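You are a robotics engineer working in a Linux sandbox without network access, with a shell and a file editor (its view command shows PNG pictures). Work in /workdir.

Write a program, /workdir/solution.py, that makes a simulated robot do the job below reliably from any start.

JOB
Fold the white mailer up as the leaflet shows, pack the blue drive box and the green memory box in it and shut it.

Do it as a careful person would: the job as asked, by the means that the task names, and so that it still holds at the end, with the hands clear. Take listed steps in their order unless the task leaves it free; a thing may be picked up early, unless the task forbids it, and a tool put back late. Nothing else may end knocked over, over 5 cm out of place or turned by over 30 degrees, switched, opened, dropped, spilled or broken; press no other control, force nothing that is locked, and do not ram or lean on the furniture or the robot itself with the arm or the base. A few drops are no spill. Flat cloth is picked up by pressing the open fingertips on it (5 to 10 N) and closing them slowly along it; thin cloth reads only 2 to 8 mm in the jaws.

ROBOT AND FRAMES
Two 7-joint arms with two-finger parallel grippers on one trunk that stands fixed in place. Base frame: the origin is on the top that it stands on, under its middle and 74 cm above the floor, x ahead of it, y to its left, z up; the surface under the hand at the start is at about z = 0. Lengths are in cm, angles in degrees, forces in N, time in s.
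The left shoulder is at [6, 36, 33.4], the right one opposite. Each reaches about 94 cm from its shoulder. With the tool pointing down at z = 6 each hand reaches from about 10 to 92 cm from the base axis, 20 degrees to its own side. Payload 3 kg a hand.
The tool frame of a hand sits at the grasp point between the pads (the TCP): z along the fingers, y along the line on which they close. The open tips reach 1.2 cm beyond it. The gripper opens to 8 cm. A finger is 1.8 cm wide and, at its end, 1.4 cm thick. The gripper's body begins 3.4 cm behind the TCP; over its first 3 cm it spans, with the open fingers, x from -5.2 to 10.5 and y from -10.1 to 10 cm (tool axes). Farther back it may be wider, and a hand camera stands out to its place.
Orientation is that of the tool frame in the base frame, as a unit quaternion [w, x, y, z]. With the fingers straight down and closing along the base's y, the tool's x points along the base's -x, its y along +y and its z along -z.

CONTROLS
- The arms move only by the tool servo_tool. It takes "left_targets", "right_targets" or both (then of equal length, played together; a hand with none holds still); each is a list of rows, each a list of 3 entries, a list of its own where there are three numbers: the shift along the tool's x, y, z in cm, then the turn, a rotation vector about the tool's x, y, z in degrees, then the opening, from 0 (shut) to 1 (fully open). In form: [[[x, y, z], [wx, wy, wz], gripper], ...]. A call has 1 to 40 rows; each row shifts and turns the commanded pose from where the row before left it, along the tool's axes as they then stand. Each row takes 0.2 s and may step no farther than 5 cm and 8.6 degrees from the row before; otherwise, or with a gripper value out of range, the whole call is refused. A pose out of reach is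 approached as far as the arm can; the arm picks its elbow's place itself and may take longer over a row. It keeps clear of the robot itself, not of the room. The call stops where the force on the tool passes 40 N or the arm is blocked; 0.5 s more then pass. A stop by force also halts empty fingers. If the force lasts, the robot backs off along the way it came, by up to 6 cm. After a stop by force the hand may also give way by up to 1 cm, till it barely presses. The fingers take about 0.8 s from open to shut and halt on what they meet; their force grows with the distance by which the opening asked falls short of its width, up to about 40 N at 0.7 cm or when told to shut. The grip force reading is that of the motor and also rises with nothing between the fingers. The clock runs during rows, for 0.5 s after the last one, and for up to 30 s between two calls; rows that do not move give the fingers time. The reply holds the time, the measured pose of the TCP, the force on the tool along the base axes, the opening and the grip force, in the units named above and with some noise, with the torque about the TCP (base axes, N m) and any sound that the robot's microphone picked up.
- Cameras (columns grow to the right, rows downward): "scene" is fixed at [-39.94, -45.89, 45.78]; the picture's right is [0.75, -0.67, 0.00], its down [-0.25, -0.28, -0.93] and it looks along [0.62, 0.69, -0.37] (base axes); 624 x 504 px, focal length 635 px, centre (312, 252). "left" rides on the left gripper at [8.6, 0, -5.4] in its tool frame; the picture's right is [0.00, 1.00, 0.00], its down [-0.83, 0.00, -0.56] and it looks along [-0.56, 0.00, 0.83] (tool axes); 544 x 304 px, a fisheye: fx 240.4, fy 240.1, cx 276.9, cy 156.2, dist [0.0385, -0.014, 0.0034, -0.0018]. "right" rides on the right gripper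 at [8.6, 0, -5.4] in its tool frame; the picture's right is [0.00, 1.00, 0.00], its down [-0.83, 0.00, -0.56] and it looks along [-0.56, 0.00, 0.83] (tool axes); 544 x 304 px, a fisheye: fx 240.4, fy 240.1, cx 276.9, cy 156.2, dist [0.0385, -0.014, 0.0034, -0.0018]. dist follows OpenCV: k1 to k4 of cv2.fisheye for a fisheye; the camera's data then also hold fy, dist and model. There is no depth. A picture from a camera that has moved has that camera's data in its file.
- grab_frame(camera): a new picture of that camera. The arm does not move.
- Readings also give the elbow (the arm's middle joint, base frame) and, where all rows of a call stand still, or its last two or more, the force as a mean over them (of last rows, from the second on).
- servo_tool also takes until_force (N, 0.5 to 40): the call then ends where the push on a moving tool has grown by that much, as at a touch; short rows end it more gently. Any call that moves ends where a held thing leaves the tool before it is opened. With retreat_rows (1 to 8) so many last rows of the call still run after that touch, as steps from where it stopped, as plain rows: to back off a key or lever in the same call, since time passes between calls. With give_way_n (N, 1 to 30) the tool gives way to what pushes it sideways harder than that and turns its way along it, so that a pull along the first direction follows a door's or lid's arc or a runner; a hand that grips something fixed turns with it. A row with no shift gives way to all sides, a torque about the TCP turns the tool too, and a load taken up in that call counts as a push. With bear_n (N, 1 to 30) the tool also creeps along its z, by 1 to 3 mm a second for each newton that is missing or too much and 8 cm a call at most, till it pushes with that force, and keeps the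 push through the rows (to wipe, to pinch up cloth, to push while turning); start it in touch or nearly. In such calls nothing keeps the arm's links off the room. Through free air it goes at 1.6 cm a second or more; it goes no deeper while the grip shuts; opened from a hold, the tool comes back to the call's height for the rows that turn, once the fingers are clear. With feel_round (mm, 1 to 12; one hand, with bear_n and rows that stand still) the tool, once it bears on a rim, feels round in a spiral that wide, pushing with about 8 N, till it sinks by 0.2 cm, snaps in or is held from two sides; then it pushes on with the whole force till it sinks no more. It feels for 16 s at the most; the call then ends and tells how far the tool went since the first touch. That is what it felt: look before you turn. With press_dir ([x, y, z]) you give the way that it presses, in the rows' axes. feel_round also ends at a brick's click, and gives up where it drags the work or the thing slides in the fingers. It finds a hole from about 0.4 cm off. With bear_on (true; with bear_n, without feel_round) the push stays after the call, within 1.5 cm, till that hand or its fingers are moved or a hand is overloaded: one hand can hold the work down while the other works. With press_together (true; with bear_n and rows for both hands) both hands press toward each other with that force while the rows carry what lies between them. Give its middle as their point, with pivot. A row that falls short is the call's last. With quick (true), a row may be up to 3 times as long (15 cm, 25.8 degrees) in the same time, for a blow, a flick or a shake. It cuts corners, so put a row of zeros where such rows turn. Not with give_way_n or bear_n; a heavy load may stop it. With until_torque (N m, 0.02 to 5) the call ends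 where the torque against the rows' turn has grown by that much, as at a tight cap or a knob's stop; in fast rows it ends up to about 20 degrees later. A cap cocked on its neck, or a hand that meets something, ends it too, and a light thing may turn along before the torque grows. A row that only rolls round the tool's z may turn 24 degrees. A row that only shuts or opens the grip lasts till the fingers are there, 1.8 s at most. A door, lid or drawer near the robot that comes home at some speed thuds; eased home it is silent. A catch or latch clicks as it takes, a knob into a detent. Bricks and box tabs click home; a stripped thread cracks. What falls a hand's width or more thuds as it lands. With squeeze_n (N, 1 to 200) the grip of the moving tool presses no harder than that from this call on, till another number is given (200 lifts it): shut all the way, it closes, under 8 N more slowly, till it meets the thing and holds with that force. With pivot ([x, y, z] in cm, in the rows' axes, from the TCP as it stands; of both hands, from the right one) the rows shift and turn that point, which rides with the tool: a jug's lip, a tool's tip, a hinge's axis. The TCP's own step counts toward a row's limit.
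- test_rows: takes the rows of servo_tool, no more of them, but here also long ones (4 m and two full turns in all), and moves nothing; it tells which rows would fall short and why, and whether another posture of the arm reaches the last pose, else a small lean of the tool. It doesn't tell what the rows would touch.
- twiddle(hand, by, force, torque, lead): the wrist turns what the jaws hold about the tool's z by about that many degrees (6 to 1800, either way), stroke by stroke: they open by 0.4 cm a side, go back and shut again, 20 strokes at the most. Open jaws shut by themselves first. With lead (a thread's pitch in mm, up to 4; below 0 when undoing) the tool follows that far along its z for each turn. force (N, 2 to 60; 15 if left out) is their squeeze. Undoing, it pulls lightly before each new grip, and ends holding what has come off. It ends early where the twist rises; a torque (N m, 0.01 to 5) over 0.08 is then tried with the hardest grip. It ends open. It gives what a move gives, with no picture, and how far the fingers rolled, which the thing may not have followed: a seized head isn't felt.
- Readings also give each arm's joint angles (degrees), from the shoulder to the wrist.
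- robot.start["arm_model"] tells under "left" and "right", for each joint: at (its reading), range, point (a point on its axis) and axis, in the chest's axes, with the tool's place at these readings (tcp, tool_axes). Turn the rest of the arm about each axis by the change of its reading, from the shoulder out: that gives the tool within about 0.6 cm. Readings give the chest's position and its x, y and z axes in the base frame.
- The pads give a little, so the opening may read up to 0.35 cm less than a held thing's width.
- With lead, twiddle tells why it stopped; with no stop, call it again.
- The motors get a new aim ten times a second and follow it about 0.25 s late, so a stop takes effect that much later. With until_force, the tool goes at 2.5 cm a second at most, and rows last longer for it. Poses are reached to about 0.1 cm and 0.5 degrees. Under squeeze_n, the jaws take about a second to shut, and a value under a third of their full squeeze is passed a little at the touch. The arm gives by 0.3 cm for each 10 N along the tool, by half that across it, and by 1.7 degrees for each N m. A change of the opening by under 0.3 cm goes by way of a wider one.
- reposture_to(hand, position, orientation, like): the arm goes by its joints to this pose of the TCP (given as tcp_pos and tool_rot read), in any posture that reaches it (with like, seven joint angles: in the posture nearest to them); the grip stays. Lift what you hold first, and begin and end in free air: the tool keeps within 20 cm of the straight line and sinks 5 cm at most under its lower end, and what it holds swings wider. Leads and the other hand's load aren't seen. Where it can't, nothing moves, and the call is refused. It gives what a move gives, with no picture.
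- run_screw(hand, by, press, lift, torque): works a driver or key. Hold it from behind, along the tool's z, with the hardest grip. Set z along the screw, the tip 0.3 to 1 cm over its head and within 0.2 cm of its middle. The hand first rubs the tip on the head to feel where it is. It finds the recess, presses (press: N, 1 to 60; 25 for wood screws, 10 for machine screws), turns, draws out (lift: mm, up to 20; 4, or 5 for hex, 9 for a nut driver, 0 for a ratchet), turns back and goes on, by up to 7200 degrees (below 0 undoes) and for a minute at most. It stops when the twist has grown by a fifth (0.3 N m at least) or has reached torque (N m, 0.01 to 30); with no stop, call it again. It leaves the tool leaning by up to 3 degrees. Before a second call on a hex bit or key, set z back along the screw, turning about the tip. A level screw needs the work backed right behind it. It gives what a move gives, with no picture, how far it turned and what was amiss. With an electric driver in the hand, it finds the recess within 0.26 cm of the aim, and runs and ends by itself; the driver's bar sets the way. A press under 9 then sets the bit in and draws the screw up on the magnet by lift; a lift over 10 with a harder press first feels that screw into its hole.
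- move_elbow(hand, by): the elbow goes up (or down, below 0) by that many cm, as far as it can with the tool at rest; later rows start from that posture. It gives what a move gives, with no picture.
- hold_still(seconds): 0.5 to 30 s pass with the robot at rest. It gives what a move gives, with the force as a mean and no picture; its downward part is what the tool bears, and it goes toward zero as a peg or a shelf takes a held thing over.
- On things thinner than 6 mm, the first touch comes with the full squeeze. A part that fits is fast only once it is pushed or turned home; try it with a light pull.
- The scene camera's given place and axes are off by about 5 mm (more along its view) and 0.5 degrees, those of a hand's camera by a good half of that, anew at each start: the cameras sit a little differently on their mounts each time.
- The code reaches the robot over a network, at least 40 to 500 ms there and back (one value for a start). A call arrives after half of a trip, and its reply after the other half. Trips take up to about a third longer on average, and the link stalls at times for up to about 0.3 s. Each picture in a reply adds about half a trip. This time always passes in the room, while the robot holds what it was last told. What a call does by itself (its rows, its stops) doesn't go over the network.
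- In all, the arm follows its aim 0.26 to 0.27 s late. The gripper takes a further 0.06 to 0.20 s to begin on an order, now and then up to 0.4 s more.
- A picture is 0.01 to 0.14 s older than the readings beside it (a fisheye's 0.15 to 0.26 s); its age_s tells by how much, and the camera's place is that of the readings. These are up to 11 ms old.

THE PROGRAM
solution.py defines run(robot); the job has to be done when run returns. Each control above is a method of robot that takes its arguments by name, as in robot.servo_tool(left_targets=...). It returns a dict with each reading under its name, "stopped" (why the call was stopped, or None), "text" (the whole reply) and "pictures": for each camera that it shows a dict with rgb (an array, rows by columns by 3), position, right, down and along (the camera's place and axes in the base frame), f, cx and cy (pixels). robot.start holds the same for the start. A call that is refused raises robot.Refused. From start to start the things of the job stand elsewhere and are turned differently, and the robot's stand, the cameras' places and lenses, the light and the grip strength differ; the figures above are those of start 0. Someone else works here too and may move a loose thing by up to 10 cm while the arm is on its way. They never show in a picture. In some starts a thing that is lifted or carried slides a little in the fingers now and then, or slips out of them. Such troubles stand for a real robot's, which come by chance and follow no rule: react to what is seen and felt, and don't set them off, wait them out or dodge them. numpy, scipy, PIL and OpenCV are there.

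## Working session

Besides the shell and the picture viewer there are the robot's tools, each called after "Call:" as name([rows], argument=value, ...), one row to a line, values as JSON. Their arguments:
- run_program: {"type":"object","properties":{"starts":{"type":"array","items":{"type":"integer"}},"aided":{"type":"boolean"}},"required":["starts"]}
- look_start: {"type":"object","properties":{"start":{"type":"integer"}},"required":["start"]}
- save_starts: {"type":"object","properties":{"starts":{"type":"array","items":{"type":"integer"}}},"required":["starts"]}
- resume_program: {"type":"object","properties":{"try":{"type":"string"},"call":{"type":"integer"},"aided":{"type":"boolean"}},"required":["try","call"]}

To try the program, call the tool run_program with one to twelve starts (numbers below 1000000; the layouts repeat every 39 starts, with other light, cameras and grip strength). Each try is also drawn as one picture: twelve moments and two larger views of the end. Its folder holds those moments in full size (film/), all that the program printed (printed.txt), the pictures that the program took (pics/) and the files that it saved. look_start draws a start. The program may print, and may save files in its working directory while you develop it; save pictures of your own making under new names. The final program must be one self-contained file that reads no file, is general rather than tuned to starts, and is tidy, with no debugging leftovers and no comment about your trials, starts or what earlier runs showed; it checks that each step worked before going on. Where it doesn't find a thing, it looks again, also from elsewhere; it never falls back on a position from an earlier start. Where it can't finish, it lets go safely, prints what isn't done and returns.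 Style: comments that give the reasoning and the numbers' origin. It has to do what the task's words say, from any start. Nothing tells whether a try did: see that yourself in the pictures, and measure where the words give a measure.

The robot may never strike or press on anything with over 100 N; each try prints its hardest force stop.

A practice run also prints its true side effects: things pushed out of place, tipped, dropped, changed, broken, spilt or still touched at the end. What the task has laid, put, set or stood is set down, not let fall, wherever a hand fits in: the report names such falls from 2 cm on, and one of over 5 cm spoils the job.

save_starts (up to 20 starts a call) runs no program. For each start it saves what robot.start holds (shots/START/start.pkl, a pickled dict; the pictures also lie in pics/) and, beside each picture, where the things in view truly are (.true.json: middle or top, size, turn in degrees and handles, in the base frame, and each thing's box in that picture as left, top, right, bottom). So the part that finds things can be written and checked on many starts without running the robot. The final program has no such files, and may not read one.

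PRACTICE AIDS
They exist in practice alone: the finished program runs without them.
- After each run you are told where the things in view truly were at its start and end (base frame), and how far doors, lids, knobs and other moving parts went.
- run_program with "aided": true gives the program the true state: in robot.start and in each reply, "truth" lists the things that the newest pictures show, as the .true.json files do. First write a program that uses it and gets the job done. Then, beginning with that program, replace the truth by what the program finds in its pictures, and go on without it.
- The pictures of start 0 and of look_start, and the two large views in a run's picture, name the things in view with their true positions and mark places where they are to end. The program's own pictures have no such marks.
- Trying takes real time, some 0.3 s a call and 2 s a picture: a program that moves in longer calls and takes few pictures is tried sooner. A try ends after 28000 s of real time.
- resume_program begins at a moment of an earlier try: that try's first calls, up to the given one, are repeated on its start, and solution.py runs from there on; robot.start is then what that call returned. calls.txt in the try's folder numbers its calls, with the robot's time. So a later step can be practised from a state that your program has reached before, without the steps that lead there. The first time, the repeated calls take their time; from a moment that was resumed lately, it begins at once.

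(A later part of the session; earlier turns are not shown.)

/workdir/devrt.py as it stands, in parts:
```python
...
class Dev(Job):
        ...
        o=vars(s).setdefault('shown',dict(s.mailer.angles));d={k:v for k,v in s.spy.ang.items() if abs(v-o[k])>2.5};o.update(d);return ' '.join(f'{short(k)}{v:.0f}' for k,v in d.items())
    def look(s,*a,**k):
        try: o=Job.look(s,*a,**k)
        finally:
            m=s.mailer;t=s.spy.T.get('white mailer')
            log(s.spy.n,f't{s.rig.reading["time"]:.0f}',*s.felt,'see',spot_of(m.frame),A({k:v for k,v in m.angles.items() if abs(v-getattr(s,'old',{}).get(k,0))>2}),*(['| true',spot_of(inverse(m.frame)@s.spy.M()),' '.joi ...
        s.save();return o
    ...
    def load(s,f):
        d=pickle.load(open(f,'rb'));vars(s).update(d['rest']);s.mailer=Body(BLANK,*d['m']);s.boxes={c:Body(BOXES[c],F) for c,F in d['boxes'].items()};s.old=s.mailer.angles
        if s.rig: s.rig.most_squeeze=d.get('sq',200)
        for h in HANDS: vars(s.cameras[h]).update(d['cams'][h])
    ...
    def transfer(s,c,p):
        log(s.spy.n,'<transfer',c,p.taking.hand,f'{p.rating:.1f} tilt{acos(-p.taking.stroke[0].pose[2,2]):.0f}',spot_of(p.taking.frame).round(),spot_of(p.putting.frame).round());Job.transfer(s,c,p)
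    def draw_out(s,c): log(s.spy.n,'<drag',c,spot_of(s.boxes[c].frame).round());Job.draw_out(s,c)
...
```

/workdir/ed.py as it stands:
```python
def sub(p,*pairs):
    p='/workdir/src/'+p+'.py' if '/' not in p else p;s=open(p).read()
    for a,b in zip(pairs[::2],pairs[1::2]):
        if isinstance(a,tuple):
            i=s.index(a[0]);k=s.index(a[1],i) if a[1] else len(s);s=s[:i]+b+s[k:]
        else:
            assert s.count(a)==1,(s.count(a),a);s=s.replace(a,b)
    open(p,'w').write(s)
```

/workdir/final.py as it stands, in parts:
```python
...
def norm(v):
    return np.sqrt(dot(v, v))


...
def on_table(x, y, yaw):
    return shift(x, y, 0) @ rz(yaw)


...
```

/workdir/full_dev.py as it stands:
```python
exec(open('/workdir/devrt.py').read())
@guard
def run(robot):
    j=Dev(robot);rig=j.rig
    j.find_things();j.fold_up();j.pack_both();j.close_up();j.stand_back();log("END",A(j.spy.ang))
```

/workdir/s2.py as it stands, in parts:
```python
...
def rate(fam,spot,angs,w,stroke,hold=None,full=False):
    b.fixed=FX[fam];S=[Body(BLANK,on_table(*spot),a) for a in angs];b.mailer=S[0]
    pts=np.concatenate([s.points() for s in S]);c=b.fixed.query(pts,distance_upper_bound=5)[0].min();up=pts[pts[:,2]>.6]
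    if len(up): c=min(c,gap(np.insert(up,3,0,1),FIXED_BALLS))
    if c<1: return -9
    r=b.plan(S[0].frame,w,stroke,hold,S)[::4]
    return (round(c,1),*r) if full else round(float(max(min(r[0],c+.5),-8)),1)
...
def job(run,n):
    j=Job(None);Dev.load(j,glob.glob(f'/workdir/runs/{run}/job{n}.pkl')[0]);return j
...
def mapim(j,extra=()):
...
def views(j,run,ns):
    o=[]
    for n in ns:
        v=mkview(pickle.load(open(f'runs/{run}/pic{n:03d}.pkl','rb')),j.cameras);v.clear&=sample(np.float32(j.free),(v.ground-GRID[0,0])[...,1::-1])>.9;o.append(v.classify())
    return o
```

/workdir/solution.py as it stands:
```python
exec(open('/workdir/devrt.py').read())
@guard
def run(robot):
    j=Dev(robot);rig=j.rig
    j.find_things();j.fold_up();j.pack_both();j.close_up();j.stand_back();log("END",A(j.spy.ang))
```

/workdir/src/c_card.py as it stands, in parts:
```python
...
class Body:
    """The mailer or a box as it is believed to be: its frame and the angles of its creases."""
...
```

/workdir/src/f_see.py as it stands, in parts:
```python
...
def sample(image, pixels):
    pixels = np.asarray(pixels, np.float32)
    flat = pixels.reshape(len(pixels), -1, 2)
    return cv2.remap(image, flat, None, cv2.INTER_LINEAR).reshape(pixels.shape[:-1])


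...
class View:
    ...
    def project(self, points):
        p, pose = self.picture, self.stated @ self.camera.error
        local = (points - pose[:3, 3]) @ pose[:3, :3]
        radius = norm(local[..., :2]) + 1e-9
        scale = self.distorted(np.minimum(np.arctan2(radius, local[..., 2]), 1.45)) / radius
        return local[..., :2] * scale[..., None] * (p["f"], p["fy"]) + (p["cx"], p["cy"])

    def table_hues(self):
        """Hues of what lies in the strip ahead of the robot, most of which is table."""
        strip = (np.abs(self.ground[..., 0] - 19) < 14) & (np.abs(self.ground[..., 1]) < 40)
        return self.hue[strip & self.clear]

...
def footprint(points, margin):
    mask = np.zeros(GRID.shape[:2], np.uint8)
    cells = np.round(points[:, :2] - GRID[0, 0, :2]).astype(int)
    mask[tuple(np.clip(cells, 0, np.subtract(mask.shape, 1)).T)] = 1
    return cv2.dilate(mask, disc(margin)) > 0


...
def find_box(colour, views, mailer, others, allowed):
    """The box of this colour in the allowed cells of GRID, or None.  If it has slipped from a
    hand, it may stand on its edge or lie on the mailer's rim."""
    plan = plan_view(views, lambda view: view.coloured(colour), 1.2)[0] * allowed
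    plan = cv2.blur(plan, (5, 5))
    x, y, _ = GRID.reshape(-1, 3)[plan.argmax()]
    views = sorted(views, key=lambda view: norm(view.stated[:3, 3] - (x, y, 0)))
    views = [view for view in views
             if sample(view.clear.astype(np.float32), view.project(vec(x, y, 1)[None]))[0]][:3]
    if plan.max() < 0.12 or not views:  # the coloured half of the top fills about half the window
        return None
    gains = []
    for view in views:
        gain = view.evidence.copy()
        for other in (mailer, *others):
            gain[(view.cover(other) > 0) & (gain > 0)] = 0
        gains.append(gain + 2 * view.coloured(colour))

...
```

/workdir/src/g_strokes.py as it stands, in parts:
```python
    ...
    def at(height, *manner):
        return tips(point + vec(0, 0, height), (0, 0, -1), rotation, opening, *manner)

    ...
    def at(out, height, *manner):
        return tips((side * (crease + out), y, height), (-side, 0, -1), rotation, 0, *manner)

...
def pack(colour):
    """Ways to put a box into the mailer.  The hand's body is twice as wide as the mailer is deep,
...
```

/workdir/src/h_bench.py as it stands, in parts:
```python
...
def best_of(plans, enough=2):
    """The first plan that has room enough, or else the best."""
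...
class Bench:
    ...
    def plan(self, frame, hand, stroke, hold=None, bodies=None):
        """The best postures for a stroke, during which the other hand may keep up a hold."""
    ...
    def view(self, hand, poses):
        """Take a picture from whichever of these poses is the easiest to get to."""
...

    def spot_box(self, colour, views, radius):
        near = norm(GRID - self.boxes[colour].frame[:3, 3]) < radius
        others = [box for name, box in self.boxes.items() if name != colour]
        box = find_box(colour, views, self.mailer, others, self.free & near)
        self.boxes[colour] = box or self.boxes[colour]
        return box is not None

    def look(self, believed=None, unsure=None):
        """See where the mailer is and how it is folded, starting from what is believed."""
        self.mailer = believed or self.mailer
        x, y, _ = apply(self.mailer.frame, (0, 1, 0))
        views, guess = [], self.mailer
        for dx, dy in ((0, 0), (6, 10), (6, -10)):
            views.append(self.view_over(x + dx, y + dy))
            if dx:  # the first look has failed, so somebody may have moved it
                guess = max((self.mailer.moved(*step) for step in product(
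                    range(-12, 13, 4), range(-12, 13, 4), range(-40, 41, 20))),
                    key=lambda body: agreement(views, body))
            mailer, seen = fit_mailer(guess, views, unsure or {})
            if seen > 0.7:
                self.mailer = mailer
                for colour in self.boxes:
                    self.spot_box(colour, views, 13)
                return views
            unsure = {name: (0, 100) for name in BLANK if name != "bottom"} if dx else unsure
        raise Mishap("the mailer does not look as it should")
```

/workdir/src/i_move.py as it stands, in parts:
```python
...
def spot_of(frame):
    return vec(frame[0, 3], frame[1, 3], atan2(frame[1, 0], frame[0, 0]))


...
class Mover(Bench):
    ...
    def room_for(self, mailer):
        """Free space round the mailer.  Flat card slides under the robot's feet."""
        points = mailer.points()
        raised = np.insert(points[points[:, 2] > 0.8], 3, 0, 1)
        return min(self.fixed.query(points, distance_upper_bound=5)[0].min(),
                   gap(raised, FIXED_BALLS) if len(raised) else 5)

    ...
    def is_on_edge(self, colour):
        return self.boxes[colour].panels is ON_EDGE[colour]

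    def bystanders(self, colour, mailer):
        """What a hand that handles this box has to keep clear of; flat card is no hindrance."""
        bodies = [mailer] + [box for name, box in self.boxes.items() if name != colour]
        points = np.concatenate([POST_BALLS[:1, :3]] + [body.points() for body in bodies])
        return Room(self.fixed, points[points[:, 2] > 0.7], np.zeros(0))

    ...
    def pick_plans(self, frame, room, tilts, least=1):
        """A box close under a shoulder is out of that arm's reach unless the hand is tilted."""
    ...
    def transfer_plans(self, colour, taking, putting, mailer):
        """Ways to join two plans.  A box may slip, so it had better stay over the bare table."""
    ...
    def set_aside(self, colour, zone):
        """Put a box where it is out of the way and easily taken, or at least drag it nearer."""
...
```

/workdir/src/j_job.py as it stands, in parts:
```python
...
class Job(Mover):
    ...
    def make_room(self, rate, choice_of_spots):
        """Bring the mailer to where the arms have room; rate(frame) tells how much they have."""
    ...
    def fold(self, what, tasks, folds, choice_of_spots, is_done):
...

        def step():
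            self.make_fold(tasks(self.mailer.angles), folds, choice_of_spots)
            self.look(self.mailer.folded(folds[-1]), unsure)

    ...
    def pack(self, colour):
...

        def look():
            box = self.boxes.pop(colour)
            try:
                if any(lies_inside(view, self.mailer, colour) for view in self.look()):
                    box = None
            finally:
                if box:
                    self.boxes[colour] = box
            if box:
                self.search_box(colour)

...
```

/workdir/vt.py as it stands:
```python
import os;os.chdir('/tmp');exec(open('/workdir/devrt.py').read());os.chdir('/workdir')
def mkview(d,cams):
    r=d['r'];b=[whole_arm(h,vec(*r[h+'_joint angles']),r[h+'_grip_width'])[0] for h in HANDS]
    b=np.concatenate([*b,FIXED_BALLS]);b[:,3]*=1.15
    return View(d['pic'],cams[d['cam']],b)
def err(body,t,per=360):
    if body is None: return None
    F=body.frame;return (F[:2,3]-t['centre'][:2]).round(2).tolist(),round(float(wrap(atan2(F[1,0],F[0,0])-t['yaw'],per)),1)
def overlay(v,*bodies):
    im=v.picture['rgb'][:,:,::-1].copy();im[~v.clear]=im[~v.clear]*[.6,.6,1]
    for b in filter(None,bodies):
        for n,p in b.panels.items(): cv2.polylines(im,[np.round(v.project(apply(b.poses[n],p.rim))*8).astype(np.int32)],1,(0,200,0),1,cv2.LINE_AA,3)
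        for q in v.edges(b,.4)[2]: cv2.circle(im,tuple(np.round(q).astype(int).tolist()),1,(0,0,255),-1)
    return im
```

View /tmp/a.png

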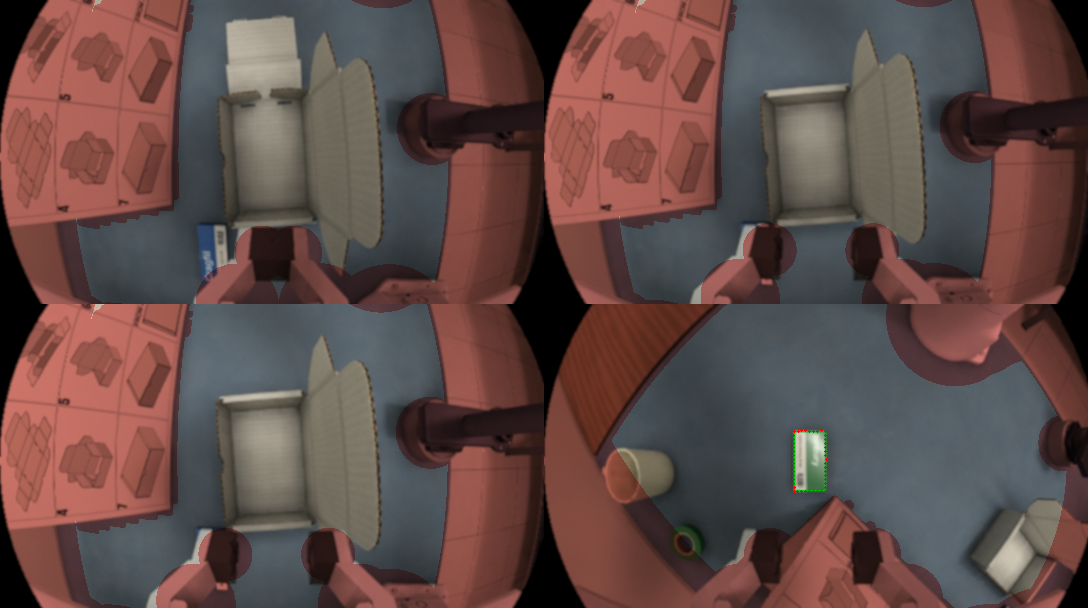

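```bash
cd /workdir && cat > t2.py <<'E'
from s2 import *
run='099_start4'
ns=sorted(int(os.path.basename(f)[3:-4]) for f in glob.glob(f'runs/{run}/job*.pkl'))
for n in ns: print(n,spot_of(job(run,n).boxes['green'].frame),end=' ')
j=job(run,250)
def plans(frame,colour='green'):
    self=j;mailer = self.mailer.at(frame)
    for taking in self.pick_plans(self.boxes[colour].frame, self.bystanders(colour, mailer), (0,)):
        for stroke in pack(colour):
            putting = self.plan(frame, taking.hand, stroke, None, [mailer])
            print(taking.hand,taking.rating,putting.rating,self.room_for(mailer))
            if putting.rating > 1 and self.room_for(mailer) > 1:
                yield from islice(self.transfer_plans(colour, taking, putting, mailer), 14)
print();print([round(p.rating,2) for p in plans(j.mailer.frame)])
j=job(run,266);print([round(p.rating,2) for p in plans(j.mailer.frame)])
E
python3 t2.py; cat src/d_plan.py
```

```text
18 [ 24.9 -37.7 -69.1] 48 [  41.2  -36.  -134.9] 58 [  41.2  -36.  -134.9] 73 [  41.2  -36.  -134.9] 90 [  41.2  -36.  -134.9] 96 [  41.2  -36.  -134.9] 103 [  41.2  -36.  -134.9] 110 [  41.2  -36.  -134.9] 124 [  43.   -31.9 -133.6] 141 [  43.   -31.9 -133.6] 150 [  43.   -31.9 -133.6] 158 [  43.   -31.9 -133.6] 177 [ 39.9 -35.   47.8] 201 [ 39.9 -35.   47.8] 207 [ 39.9 -35.   47.8] 228 [ 39.9 -35.   47.8] 250 [ 39.9 -35.   47.8] # ---------------------------------------------------------------- keeping clear
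# The robot is modelled by balls (x, y, z, radius).  Sizes come from the stated size of the
# gripper and from pictures of the links.

HAND_BALLS = np.array(
    [(0, y, z, r) for y in np.linspace(-7.8, 7.8, 7) for z, r in ((-5.6, 2.4), (-8.5, 2.9))]
    + [(0, 6.3, -12.5, 2.7), (0, -6.3, -12.5, 2.7), (0, 0, -12.7, 4.5), (0, 0, -16.7, 4.5),
       (0, 0, -20.7, 4.6), (0, 0, -24.3, 4.6), (-3.5, 0, -6, 2.2), (6, 0, -8, 1.2),
       (9.1, 0, -6.4, 2.1)])
POST_BALLS = np.array(
    [(0, 0, 1.5, 5.3), (0, 0, 6, 3.6)] + [(x, 0, 9.5, 2.3) for x in (-8, -4, 0, 2.7, 5.3)]
    + [(-0.18 * (z - 9), 0, z, 2.3) for z in range(12, 80, 4)])
PEDESTAL = np.array([(6, -36, z, 10.3 if z < 20 else 6) for z in (2, 7.5, 13, 23, 28, 33.4)])
FIXED_BALLS = np.concatenate([POST_BALLS, PEDESTAL, PEDESTAL * vec(1, -1, 1, 1)])

RANDOM = np.random.default_rng(0)


def hand_balls(poses, opening=None, load=()):
    """Balls of the hand at poses (n, 4, 4); with an opening, those of the fingers too."""
    balls = [*HAND_BALLS, *load]
    if opening is not None:
        for s in (1, -1):
            balls += [(0, s * (opening / 2 + 0.67), 0.3, 1), (0, s * (opening / 2 + 1.5), -2, 1.3)]
    balls = np.array(balls)
    centres = balls[:, :3] @ poses[:, :3, :3].transpose(0, 2, 1) + poses[:, None, :3, 3]
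    return np.concatenate([centres, 0 * centres[..., :1] + balls[:, 3:]], -1)


def arm_balls(hand, joints):
    """Tool poses, balls from shoulder to elbow, and balls from there to the wrist."""
    poses, points, axes = chain(hand, joints)
    shoulder, elbow, wrist, flange = (points[:, k] for k in (0, 3, 4, 6))
    z2, z3, z4, z5 = (axes[:, k] for k in (1, 2, 3, 4))
    bulge = axes[:, 5]  # either forearm passes its wrist on the inner side
    upper = ([(shoulder + d * z2, 5.6) for d in (-7.5, 7.5)]
             + [(shoulder + d * z3, 5.9) for d in (7, 13, 19, 25)]
             + [(elbow + d * z4, 5.5) for d in (-6, 0, 6)]
             + [(wrist - d * z5, 5.6) for d in (31, 23)])
    lower = [(wrist - d * z5 + b * bulge, r) for d, b, r in (
        (18, 5.2, 4.2), (13.5, 8, 3.2), (9, 8.8, 3.2), (5, 9.5, 3.4), (0, 8.2, 5), (0, 3.5, 5),
        (0, -0.5, 5))] + [((wrist + flange) / 2, 4.7)]
    return poses, *(np.stack([np.insert(centre, 3, radius, 1) for centre, radius in part], 1)
                    for part in (upper, lower))


def gap(balls, others):
    """Least distance from each set of balls (n, k, 4) to the balls `others` (.., m, 4)."""
    a, b = balls[..., :3], others[..., :3]
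    square = dot(a, a)[..., None] + dot(b, b)[..., None, :] - 2 * a @ np.swapaxes(b, -1, -2)
    return (np.sqrt(np.abs(square)) - balls[..., 3:] - others[..., None, :, 3]).min((-1, -2))


def whole_arm(hand, joints, opening=0):
    poses, upper, lower = arm_balls(hand, joints)
    return np.concatenate([upper, lower, hand_balls(poses, opening)], 1)


class Room:
    """What an arm has to keep clear of: fixed things, the work and the other arm."""

    def __init__(self, fixed, work, other_arm):
        self.fixed, self.work, self.other_arm = fixed, cKDTree(work), other_arm.reshape(-1, 4)

    @staticmethod
    def distance(tree, balls):
        near = tree.query(balls[..., :3], distance_upper_bound=13)[0]
        return (np.minimum(near, 13) - balls[..., 3]).min(-1)

    def clearance(self, hand, joints, opening=None):
        """Free space round postures (n, 7).  Without an opening the hand is at work: its
        distance to the table and the card is then set by the stroke, and not judged here."""
        poses, upper, lower = arm_balls(hand, joints)
        moving = np.concatenate([lower, hand_balls(poses, opening)], 1)
        whole = np.concatenate([upper, moving], 1)
        off_work = whole if opening is not None else np.concatenate([upper, lower], 1)
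        # The robot refuses to bring a forearm nearer than 2.5 cm to its shoulder, or an upper arm
        # to the post.  Beyond x = -28 and 64 there may be the wall at which the table stands.
        return np.min([3 * (gap(moving, upper[:, :4]) - 2.7),
                       gap(moving, FIXED_BALLS), gap(upper, POST_BALLS) - 2.5,
                       gap(whole, self.other_arm),
                       self.distance(self.fixed, whole) / (1 if opening is None else 2.5),
                       self.distance(self.work, off_work),
                       (off_work[..., 2] - off_work[..., 3]).min(1),
                       (46 - np.abs(whole[..., 0] - 18) - whole[..., 3]).min(1)], 0)

    def round_hand(self, poses, opening, load=()):
        """Free space round a hand that is to touch nothing at these poses, and round its load."""
        balls = hand_balls(np.array(poses), opening, load)
        return np.min([gap(balls, FIXED_BALLS), self.distance(self.fixed, balls),
                       self.distance(self.work, balls)])


def joint_room(joints):
    """Distance to the joints' ends, weighed like cm of clearance."""
    room = np.minimum(joints - JOINT_LOW, JOINT_HIGH - joints) / vec(8, 5, 8, 2, 8, 4, 6)
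    return room.min(-1)


def rated_tracks(hand, room, poses, shunned):
    """Ways for the arm to go along the poses, best first, with their ratings.  Those that begin
    near a shunned posture are marked down."""
    path = [poses[0]]
    for pose in poses[1:]:
        move, rotation = step_between(path[-1], pose)
        if norm(move) > 1 or norm(rotation) > 4:
            path += line(path[-1], pose, 2.5, 10)
    starts = postures(hand, poses[0], 6)
    if len(starts):
        starts = starts[room.clearance(hand, starts) > -1]
    if not len(starts):
        return np.zeros((0, len(path), 7)), np.zeros(0)
    tracks = follow(hand, starts, path)
    # Large joint steps mark a pass close to a singular posture, where the servo may flip.
    jerk = np.abs(np.diff(tracks, axis=1, prepend=tracks[:, :1])).max((1, 2))
    ease = np.minimum(joint_room(tracks).min(1), (50 - jerk) / 8)
    keep = np.argsort(-ease)[:np.clip(np.sum(ease > 0), 1, 40)]
    tracks, ease = tracks[keep], ease[keep]
    clear = room.clearance(hand, tracks.reshape(-1, 7)).reshape(len(tracks), -1).min(1)
    # Beyond 3 cm more room is worth nothing; then the plainest posture wins.
    oddness = np.abs(tracks[..., [2, 4]]).mean((1, 2)) / 90
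    ratings = np.minimum(np.minimum(ease, clear), 3) - 0.5 * oddness
    for posture in shunned:
        ratings -= np.abs(tracks[:, 0] - posture)[:, :6].max(1) < 12
    order = np.argsort(-ratings)
    return tracks[order], ratings[order]


class Route:
    """A way through free air between two postures, made of straight moves of the joints."""

    def __init__(self, hand, room, start, goal, opening):
        self.hand, self.room, self.opening = hand, room, opening
        self.ends = np.array([start, goal])
        self.room_at_ends = room.clearance(hand, self.ends, opening)

    def are_free(self, joints, margin):
        # The ends may lie close to the work, so the margin asked grows with the way from them.
        way = np.abs(joints[:, None] - self.ends).max(-1)
        needed = np.minimum(margin, (self.room_at_ends - 0.3 + way / 25).min(1))
        return self.room.clearance(self.hand, joints, self.opening) > needed

    def is_passable(self, a, b, margin):
        joints = np.linspace(a, b, int(np.abs(b - a).max() / 3) + 3)
        tcp = chain(self.hand, joints)[0][:, :3, 3]
        # reposture_to allows a detour of 20 cm and a dip of 5 cm.
        detour = norm(tcp - np.linspace(tcp[0], tcp[-1], len(tcp))).max()
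        return (detour < 16 and tcp[:, 2].min() > min(tcp[0, 2], tcp[-1, 2]) - 3.5
                and all(self.are_free(part, margin).all() for part in (joints[2::5], joints)))

    def stations(self, count):
        """Postures to pass through: backed off from either end, and scattered between the ends."""
        stations = [self.ends[0] + RANDOM.random((count, 1)) * (self.ends[1] - self.ends[0])
                    + RANDOM.normal(0, np.linspace(5, 45, count)[:, None], (count, 7))]
        for end, pose in zip(self.ends, chain(self.hand, self.ends)[0]):
            for way in (vec(0, 0, 1), -pose[:3, 2], vec(1, 0, 1), vec(0.5, SIDE[self.hand], 0.5)):
                stations.append(follow(self.hand, [end], [shift(*way * d) @ pose for d in (4, 8, 12)])[0])
        stations = np.concatenate(stations[::-1])
        return stations[joint_room(stations) > 1]

    def search(self, margin, count):
        """The shortest way over the stations; a leg is checked only when a way needs it."""
        stations = self.stations(3 * count)
        stations = np.concatenate([self.ends, stations[self.are_free(stations, margin)][:count]])
        tcp = chain(self.hand, stations)[0][:, :3, 3]
        lengths = 20 + norm(stations[:, None] - stations) + 4 * norm(tcp[:, None] - tcp)
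        passed = set()
        for _ in range(3 * count):
            following = dijkstra(lengths, indices=1, return_predecessors=True)[1]
            legs = [(0, following[0])]
            while legs[-1][1] != 1:
                legs.append((legs[-1][1], following[legs[-1][1]]))
            for a, b in set(legs) - passed:
                if not self.is_passable(stations[a], stations[b], margin):
                    lengths[a, b] = lengths[b, a] = 1e6
                    lengths[[a, b]] += 3  # other legs from there may well be blocked too
                    break
                passed.add((a, b))
            else:
                return [stations[b] for _, b in legs]
        return None

Traceback (most recent call last):
  File "/workdir/t2.py", line 4, in <module>
    for n in ns: print(n,spot_of(job(run,n).boxes['green'].frame),end=' ')
                                 ~~~~~~~~~~~~~~~~^^^^^^^^^
KeyError: 'green'
```

```bash
cd /workdir && cat > t2.py <<'E'
from s2 import *
run='099_start4'
j=job(run,250)
def plans(frame,colour='green'):
    self=j;mailer = self.mailer.at(frame)
    for taking in self.pick_plans(self.boxes[colour].frame, self.bystanders(colour, mailer), (0,),-9):
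        for stroke in pack(colour):
            putting = self.plan(frame, taking.hand, stroke, None, [mailer])
            print(taking.hand,taking.rating,putting.rating,self.room_for(mailer))
            if putting.rating > 1 and self.room_for(mailer) > 1:
                yield from islice(self.transfer_plans(colour, taking, putting, mailer), 14)
for p in ((41,-36,45),(36,-35.7,46)):
    j.boxes['green']=Body(BOXES['green'],on_table(*p));print([round(p.rating,2) for p in plans(j.mailer.frame)])
cv2.imwrite('/tmp/a.png',mapim(j))
E
python3 t2.py; cat src/g_strokes.py | sed -n 1,60p; grep -n "def " src/g_strokes.py
```

```text
right 2.6016819290130013 1.8146391022725246 12.87295845736639
right 2.6016819290130013 2.6269220952623766 12.87295845736639
left 2.2370523328569 2.572996500677844 12.87295845736639
left 2.2370523328569 2.629723901173691 12.87295845736639
[np.float64(-4.88), np.float64(0.31), np.float64(-4.31), np.float64(1.05), np.float64(-4.34), np.float64(0.06), np.float64(-3.94), np.float64(1.01), np.float64(-6.07), np.float64(0.11), np.float64(-5.66), np.float64(0.05), np.float64(-6.66), np.float64(-6.24), np.float64(1.5), np.float64(-5.76), np.float64(1.05), np.float64(-6.48), np.float64(1.65), np.float64(-6.03), np.float64(2.37), np.float64(-8.56), np.float64(1.66), np.float64(-7.77), np.float64(0.15), np.float64(-8.6), np.float64(0.44), np.float64(-11.49), np.float64(0.44), np.float64(-11.51), np.float64(-11.42), np.float64(0.45), np.float64(-11.42), np.float64(-0.32), np.float64(-11.44), np.float64(0.45), np.float64(-11.42), np.float64(-11.34), np.float64(-1.15), np.float64(-11.32), np.float64(-11.1), np.float64(0.87), np.float64(-11.11), np.float64(-11.04), np.float64(0.49), np.float64(-11.03), np.float64(0.53), np.float64(-11.03), np.float64(-10.95), np.float64(0.58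), np.float64(-10.94), np.float64(0.68), np.float64(-10.93), np.float64(1.08)]
right 2.5827510220000933 1.8146391022725246 12.87295845736639
right 2.5827510220000933 2.6269220952623766 12.87295845736639
right 1.0067457314982327 1.8146391022725246 12.87295845736639
right 1.0067457314982327 2.6269220952623766 12.87295845736639
left 0.7942423695237437 2.572996500677844 12.87295845736639
left 0.7942423695237437 2.629723901173691 12.87295845736639
left 0.8300466963247395 2.572996500677844 12.87295845736639
left 0.8300466963247395 2.629723901173691 12.87295845736639
[np.float64(-4.15), np.float64(-0.78), np.float64(-3.86), np.float64(-0.95), np.float64(-3.86), np.float64(-0.94), np.float64(-4.64), np.float64(-0.9), np.float64(-4.2), np.float64(-0.54), np.float64(-3.88), np.float64(-1.06), np.float64(-6.53), np.float64(-1.01), np.float64(-6.35), np.float64(0.62), np.float64(-5.89), np.float64(0.62), np.float64(-5.55), np.float64(0.67), np.float64(-6.82), np.float64(0.61), np.float64(-6.33), np.float64(0.56), np.float64(-5.89), np.float64(0.59), np.float64(-8.98), np.float64(0.57), np.float64(-3.93), np.float64(-3.94), np.float64(0.85), np.float64(-3.97), np.float64(-1.38), np.float64(-4.19), np.float64(-1.0), np.float64(-4.07), np.float64(-1.41), np.float64(-4.12), np.float64(-1.53), np.float64(-6.72), np.float64(-1.53), np.float64(-5.94), np.float64(-5.48), np.float64(-5.48), np.float64(0.38), np.float64(-5.49), np.float64(0.3), np.float64(-5.65), np.float64(0.37), np.float64(-5.54), np.float64(0.3), np.float64(-5.57), np.float64(0.3), np.float64(-8.19), np.float64(0.32), np.float64(-7.34), np.float64(-11.34), np.float64(-0.87), np.float64(-11.35), np.float64(-1.16), np.float64(-11.34), np.float64(-0.69), np.float64(-11.33), np.float64(-11.41), np.float64(-1.1), np.float64(-11.41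), np.float64(-1.15), np.float64(-11.4), np.float64(-1.04), np.float64(-11.41), np.float64(-10.77), np.float64(0.55), np.float64(-10.76), np.float64(-10.77), np.float64(0.56), np.float64(-10.76), np.float64(-10.81), np.float64(0.51), np.float64(-10.81), np.float64(0.55), np.float64(-10.81), np.float64(0.54), np.float64(-10.81), np.float64(-10.88), np.float64(0.48), np.float64(-11.35), np.float64(0.48), np.float64(0.48), np.float64(-11.36), np.float64(0.48), np.float64(0.47), np.float64(-11.33), np.float64(0.47), np.float64(-11.33), np.float64(0.47), np.float64(-11.33), np.float64(0.47), np.float64(0.36), np.float64(0.61), np.float64(-10.77), np.float64(0.61), np.float64(0.61), np.float64(-10.79), np.float64(0.61), np.float64(0.61), np.float64(-10.86), np.float64(0.61), np.float64(-10.86), np.float64(0.61), np.float64(-10.87), np.float64(0.63), np.float64(0.62)]
# ---------------------------------------------------------------- strokes
# All are given in the mailer's frame.  A crease that is held at an angle for some seconds
# springs back to about 0.65 of it less 8 degrees, so flaps are bent well past their place.

TIP = 1.22              # from the TCP to the end of the fingers
PALM = 3.45             # from the TCP back to the hand's body
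FINGER = (0.89, 1.34)   # half the width of a fingertip, and its thickness
DWELL = 20              # rows, 4 s


def attitude(side, swivel=0, lean=0, pitch=0):
    """Fingers down.  With no swivel the camera faces that side and the jaws close along y; with
    -90 it faces the front.  Lean tips the wrist to that side, pitch to the front."""
    return rx(pitch) @ ry(side * lean) @ rz(90 + side * (90 + swivel)) @ ry(180)


def tips(point, lead, rotation, opening, *manner, **named):
    """The waypoint with the fingertips at the point: their middle along the axes where lead is 0,
    and their outermost corner along those where it is 1 or -1."""
    extent = np.abs(rotation[:3, :2]) @ (FINGER[0], FINGER[1] + opening / 2)
    pose = shift(*(point - extent * lead)) @ rotation @ shift(0, 0, -TIP)
    return Way(pose, opening, *manner, **named)


def carried(way, motion, stride=1.5):
    return way._replace(pose=motion @ way.pose, stride=stride, force=0, grips=False)


def gripping(stroke):
    return stroke + [stroke[-1]._replace(grips=True)]


def bear_down(point, rotation, opening=0, force=21):
    """Press on the card.  The rotation has to be askew, for tips that lie flat catch and jerk."""
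    def at(height, *manner):
        return tips(point + vec(0, 0, height), (0, 0, -1), rotation, opening, *manner)

    return [at(4), at(0.6, 1), at(-force / 33, 0.15, force)]


def drag(point, rotation, move):
    """Shift the flat blank with the edge of a fingertip; it follows by about 85 per cent."""
    stroke = bear_down(point, rotation, force=10)
    motion = shift(*move / 0.85)
    return stroke + [carried(stroke[-1], motion, 0.6), carried(stroke[0], motion)]


def shove(points, rotation):
    """Push the flat blank by an edge, with a corner of the fingertips gliding on the table."""
    stroke = bear_down(points[0], rotation, force=5)
    glide = [carried(stroke[-1], shift(*point - points[0]), 0.4) for point in points[1:]]
    return stroke + glide + [carried(glide[-1], shift(0, 0, 4))]


def pry(side, crease, length, y, rotation, angle):
    """Raise a flap that lies flat: no finger gets under it, so it is pushed on its cut edge and
    taken up by friction, on an arc a little tighter than its own."""
    def at(out, height, *manner):
        return tips((side * (crease + out), y, height), (-side, 0, -1), rotation, 0, *manner)

11:def attitude(side, swivel=0, lean=0, pitch=0):
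17:def tips(point, lead, rotation, opening, *manner, **named):
25:def carried(way, motion, stride=1.5):
29:def gripping(stroke):
33:def bear_down(point, rotation, opening=0, force=21):
35:    def at(height, *manner):
41:def drag(point, rotation, move):
48:def shove(points, rotation):
55:def pry(side, crease, length, y, rotation, angle):
58:    def at(out, height, *manner):
69:def fold_ear(side, end, angle, pitch):
71:    def at(out, height, lean=0):
87:def ear_grip(side, end, angle, pitch, opening, rise=0, stride=0.8, swivel=-90):
96:def take_ear(side, end, angle, pitch, swivel=-90):
101:def fold_wall(side, end, angle, first, last):
115:def take_front(x, rotation, angle):
122:def take_side(side, pitch):
128:def hold_front(side, angle):
134:def carry(grip, motions):
140:def hold_walls(side, back, front):
143:    def finger(angle):
149:    def at(back, front, rise, front_lift, *manner):
164:def lift_side(side):
171:def roll_side(side, outer, top):
174:    def at(x, z, opening, lean, *manner, **named):
201:def hold_side(side):
206:def fold_wing(side, lean):
210:    def at(x, y, swivel=0, pitch=15, z=10.5, stride=0.6):
221:def fold_tuck(side, lean, lid):
223:    def at(angle, off, opening, stride=1):
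233:def square_tuck(side, lean, tuck):
235:    def palm(y, z, stride):
244:def shut_lid(side, lean):
247:    def at(slope, along, opening, stride=0.5):
259:def pick(along, rotation):
265:def put(grip, width, height, away=(0, 0, 1)):
267:    def at(distance, opening, stride):
274:def pack(colour):
```

View /tmp/a.png

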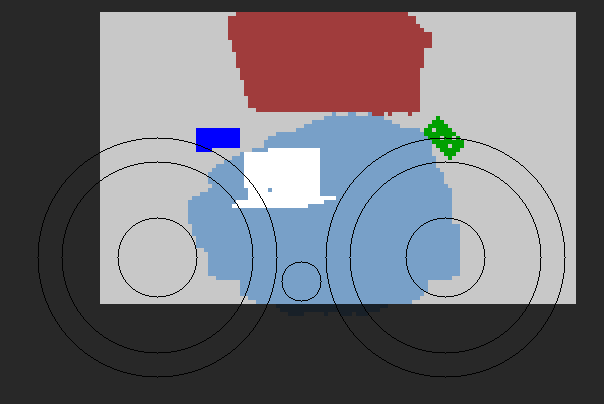

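```bash
cd /workdir && cat > t2.py <<'E'
from ed import sub
sub('j_job',('        def step():\n            plan = best_of(plans(self.mailer.frame), 1.5)','        def look():\n            box = self.boxes.pop'),'''        def rate(frame):
            return best_of(plans(frame), 1.5).rating

        def step():
            if self.is_on_edge(colour):
                return self.draw_out(colour)
            mailer, plan = self.mailer, best_of(plans(self.mailer.frame), 1.5)
            if plan.rating > 0.8:
                self.transfer(colour, plan)
                return look()
            if any(rate(on_table(*spot)) > 1.5 for spot in AHEAD):
                self.make_room(rate, AHEAD)
            if self.mailer is mailer:  # no other spot for it helps, so the box has to move
                points = mailer.points(), self.boxes[colour].points()
                self.set_aside(colour, footprint(points[0], 6) | footprint(points[1], 2))

''')
sub('h_bench',('    def spot_box(','    def look('),'''    def spot_box(self, colour, views, radius, glimpse=False):
        """Look for a box near where it was.  A glimpse counts only if it shows the whole box."""
        near = norm(GRID - self.boxes[colour].frame[:3, 3]) < radius
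        others = [box for name, box in self.boxes.items() if name != colour]
        box = find_box(colour, views, self.mailer, others, self.free & near)
        if not box or glimpse and not any(view.shows(box.frame[:3, 3], 7) for view in views):
            return False
        self.boxes[colour] = box
        return True

''','self.spot_box(colour, views, 13)','self.spot_box(colour, views, 13, glimpse=True)')
sub('f_see','''    def table_hues(self):''','''    def shows(self, middle, radius):
        """Whether a disc round this point is in clear view."""
        ring = middle + radius * np.array([(cos(a), sin(a), 0) for a in range(0, 360, 30)])
        return sample(np.float32(self.clear), self.project(ring)).mean() > 0.7

    def table_hues(self):''','''    views = [view for view in views
             if sample(view.clear.astype(np.float32), view.project(vec(x, y, 1)[None]))[0]][:3]
''','''    views = [view for view in views if view.shows(vec(x, y, 1), 0)][:3]
''')
E
python3 t2.py; cat > t2.py <<'E'
from s2 import *
# glimpse errors over recent runs
import sys
for run in ('099_start4','099_start8','099_start9','099_start11'):
  ns=sorted(int(os.path.basename(f)[3:-4]) for f in glob.glob(f'runs/{run}/job*.pkl'))[1:];o=[]
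  for n in ns:
    j=job(run,n);d=pickle.load(open(f'runs/{run}/pic{n:03d}.pkl','rb'));v=views(j,run,[n])
    for c in j.boxes:
        t=[v_ for k,v_ in d['T'].items() if k.startswith(c+' ') and 'box' in k][0];j.boxes[c]=Body(BOXES[c],on_table(*t['centre'][:2],t['yaw']))
        if j.spot_box(c,v,13):
            b_=j.boxes[c];e=norm(b_.frame[:2,3]-t['centre'][:2]);ring=b_.frame[:3,3]+7*np.array([(cos(a), sin(a), 0) for a in range(0, 360, 30)])
            o.append(f"{c[0]}{e:.1f}{'E' if j.is_on_edge(c) else ''}/{sample(np.float32(v[0].clear),v[0].project(ring)).mean():.1f}/{norm(b_.frame[:2,3]-v[0].stated[:2,3]):.0f}")
  print(run,*o)
E
python3 t2.py
```

```text
099_start4 b0.5/1.0/28 b0.4/1.0/28 b0.1/0.7/29 b0.4/1.0/28 b0.3/0.7/31 b0.6/1.0/31 b0.6/0.6/31 b4.7/0.4/27 g4.3E/0.4/34 b0.4/0.6/31 b0.6/1.0/31 b2.4/0.4/33 b1.6/0.4/32 g1.5E/0.2/28 b2.3/0.4/32 b0.3/1.0/19 b0.1/0.6/19 b0.2/0.8/19
099_start8 b0.8/0.7/53 b0.5/0.6/36 b0.5/0.5/35 b0.6/1.0/35 g0.3/1.0/46 b0.8/1.0/39 b0.7/1.0/39 b0.0/0.8/29 b0.2/0.8/28
099_start9 g0.5/1.0/29 g0.5/1.0/27 b0.4/0.8/35 b0.4/0.8/35 g2.1/0.4/29 g0.2/0.6/27 g0.3/0.6/28 b0.3/0.9/34 g0.5/1.0/27 g0.0/0.6/28 g0.6/1.0/33 b1.3E/0.6/29 g0.2/1.0/22
099_start11 g0.3/0.8/29 g0.6/0.3/30 b0.4/0.5/49 g4.2E/0.3/28 b0.4/0.8/49 g1.3/0.3/29 g1.1/0.3/29 g1.1/0.3/30 b0.4/0.9/48 g0.4/0.8/29 g1.0/0.3/30 g0.2/0.8/23 g3.4/0.3/20 b0.4/0.3/57
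```

```bash
cd /workdir && cp full_dev.py solution.py
```

```text
(no output)
```

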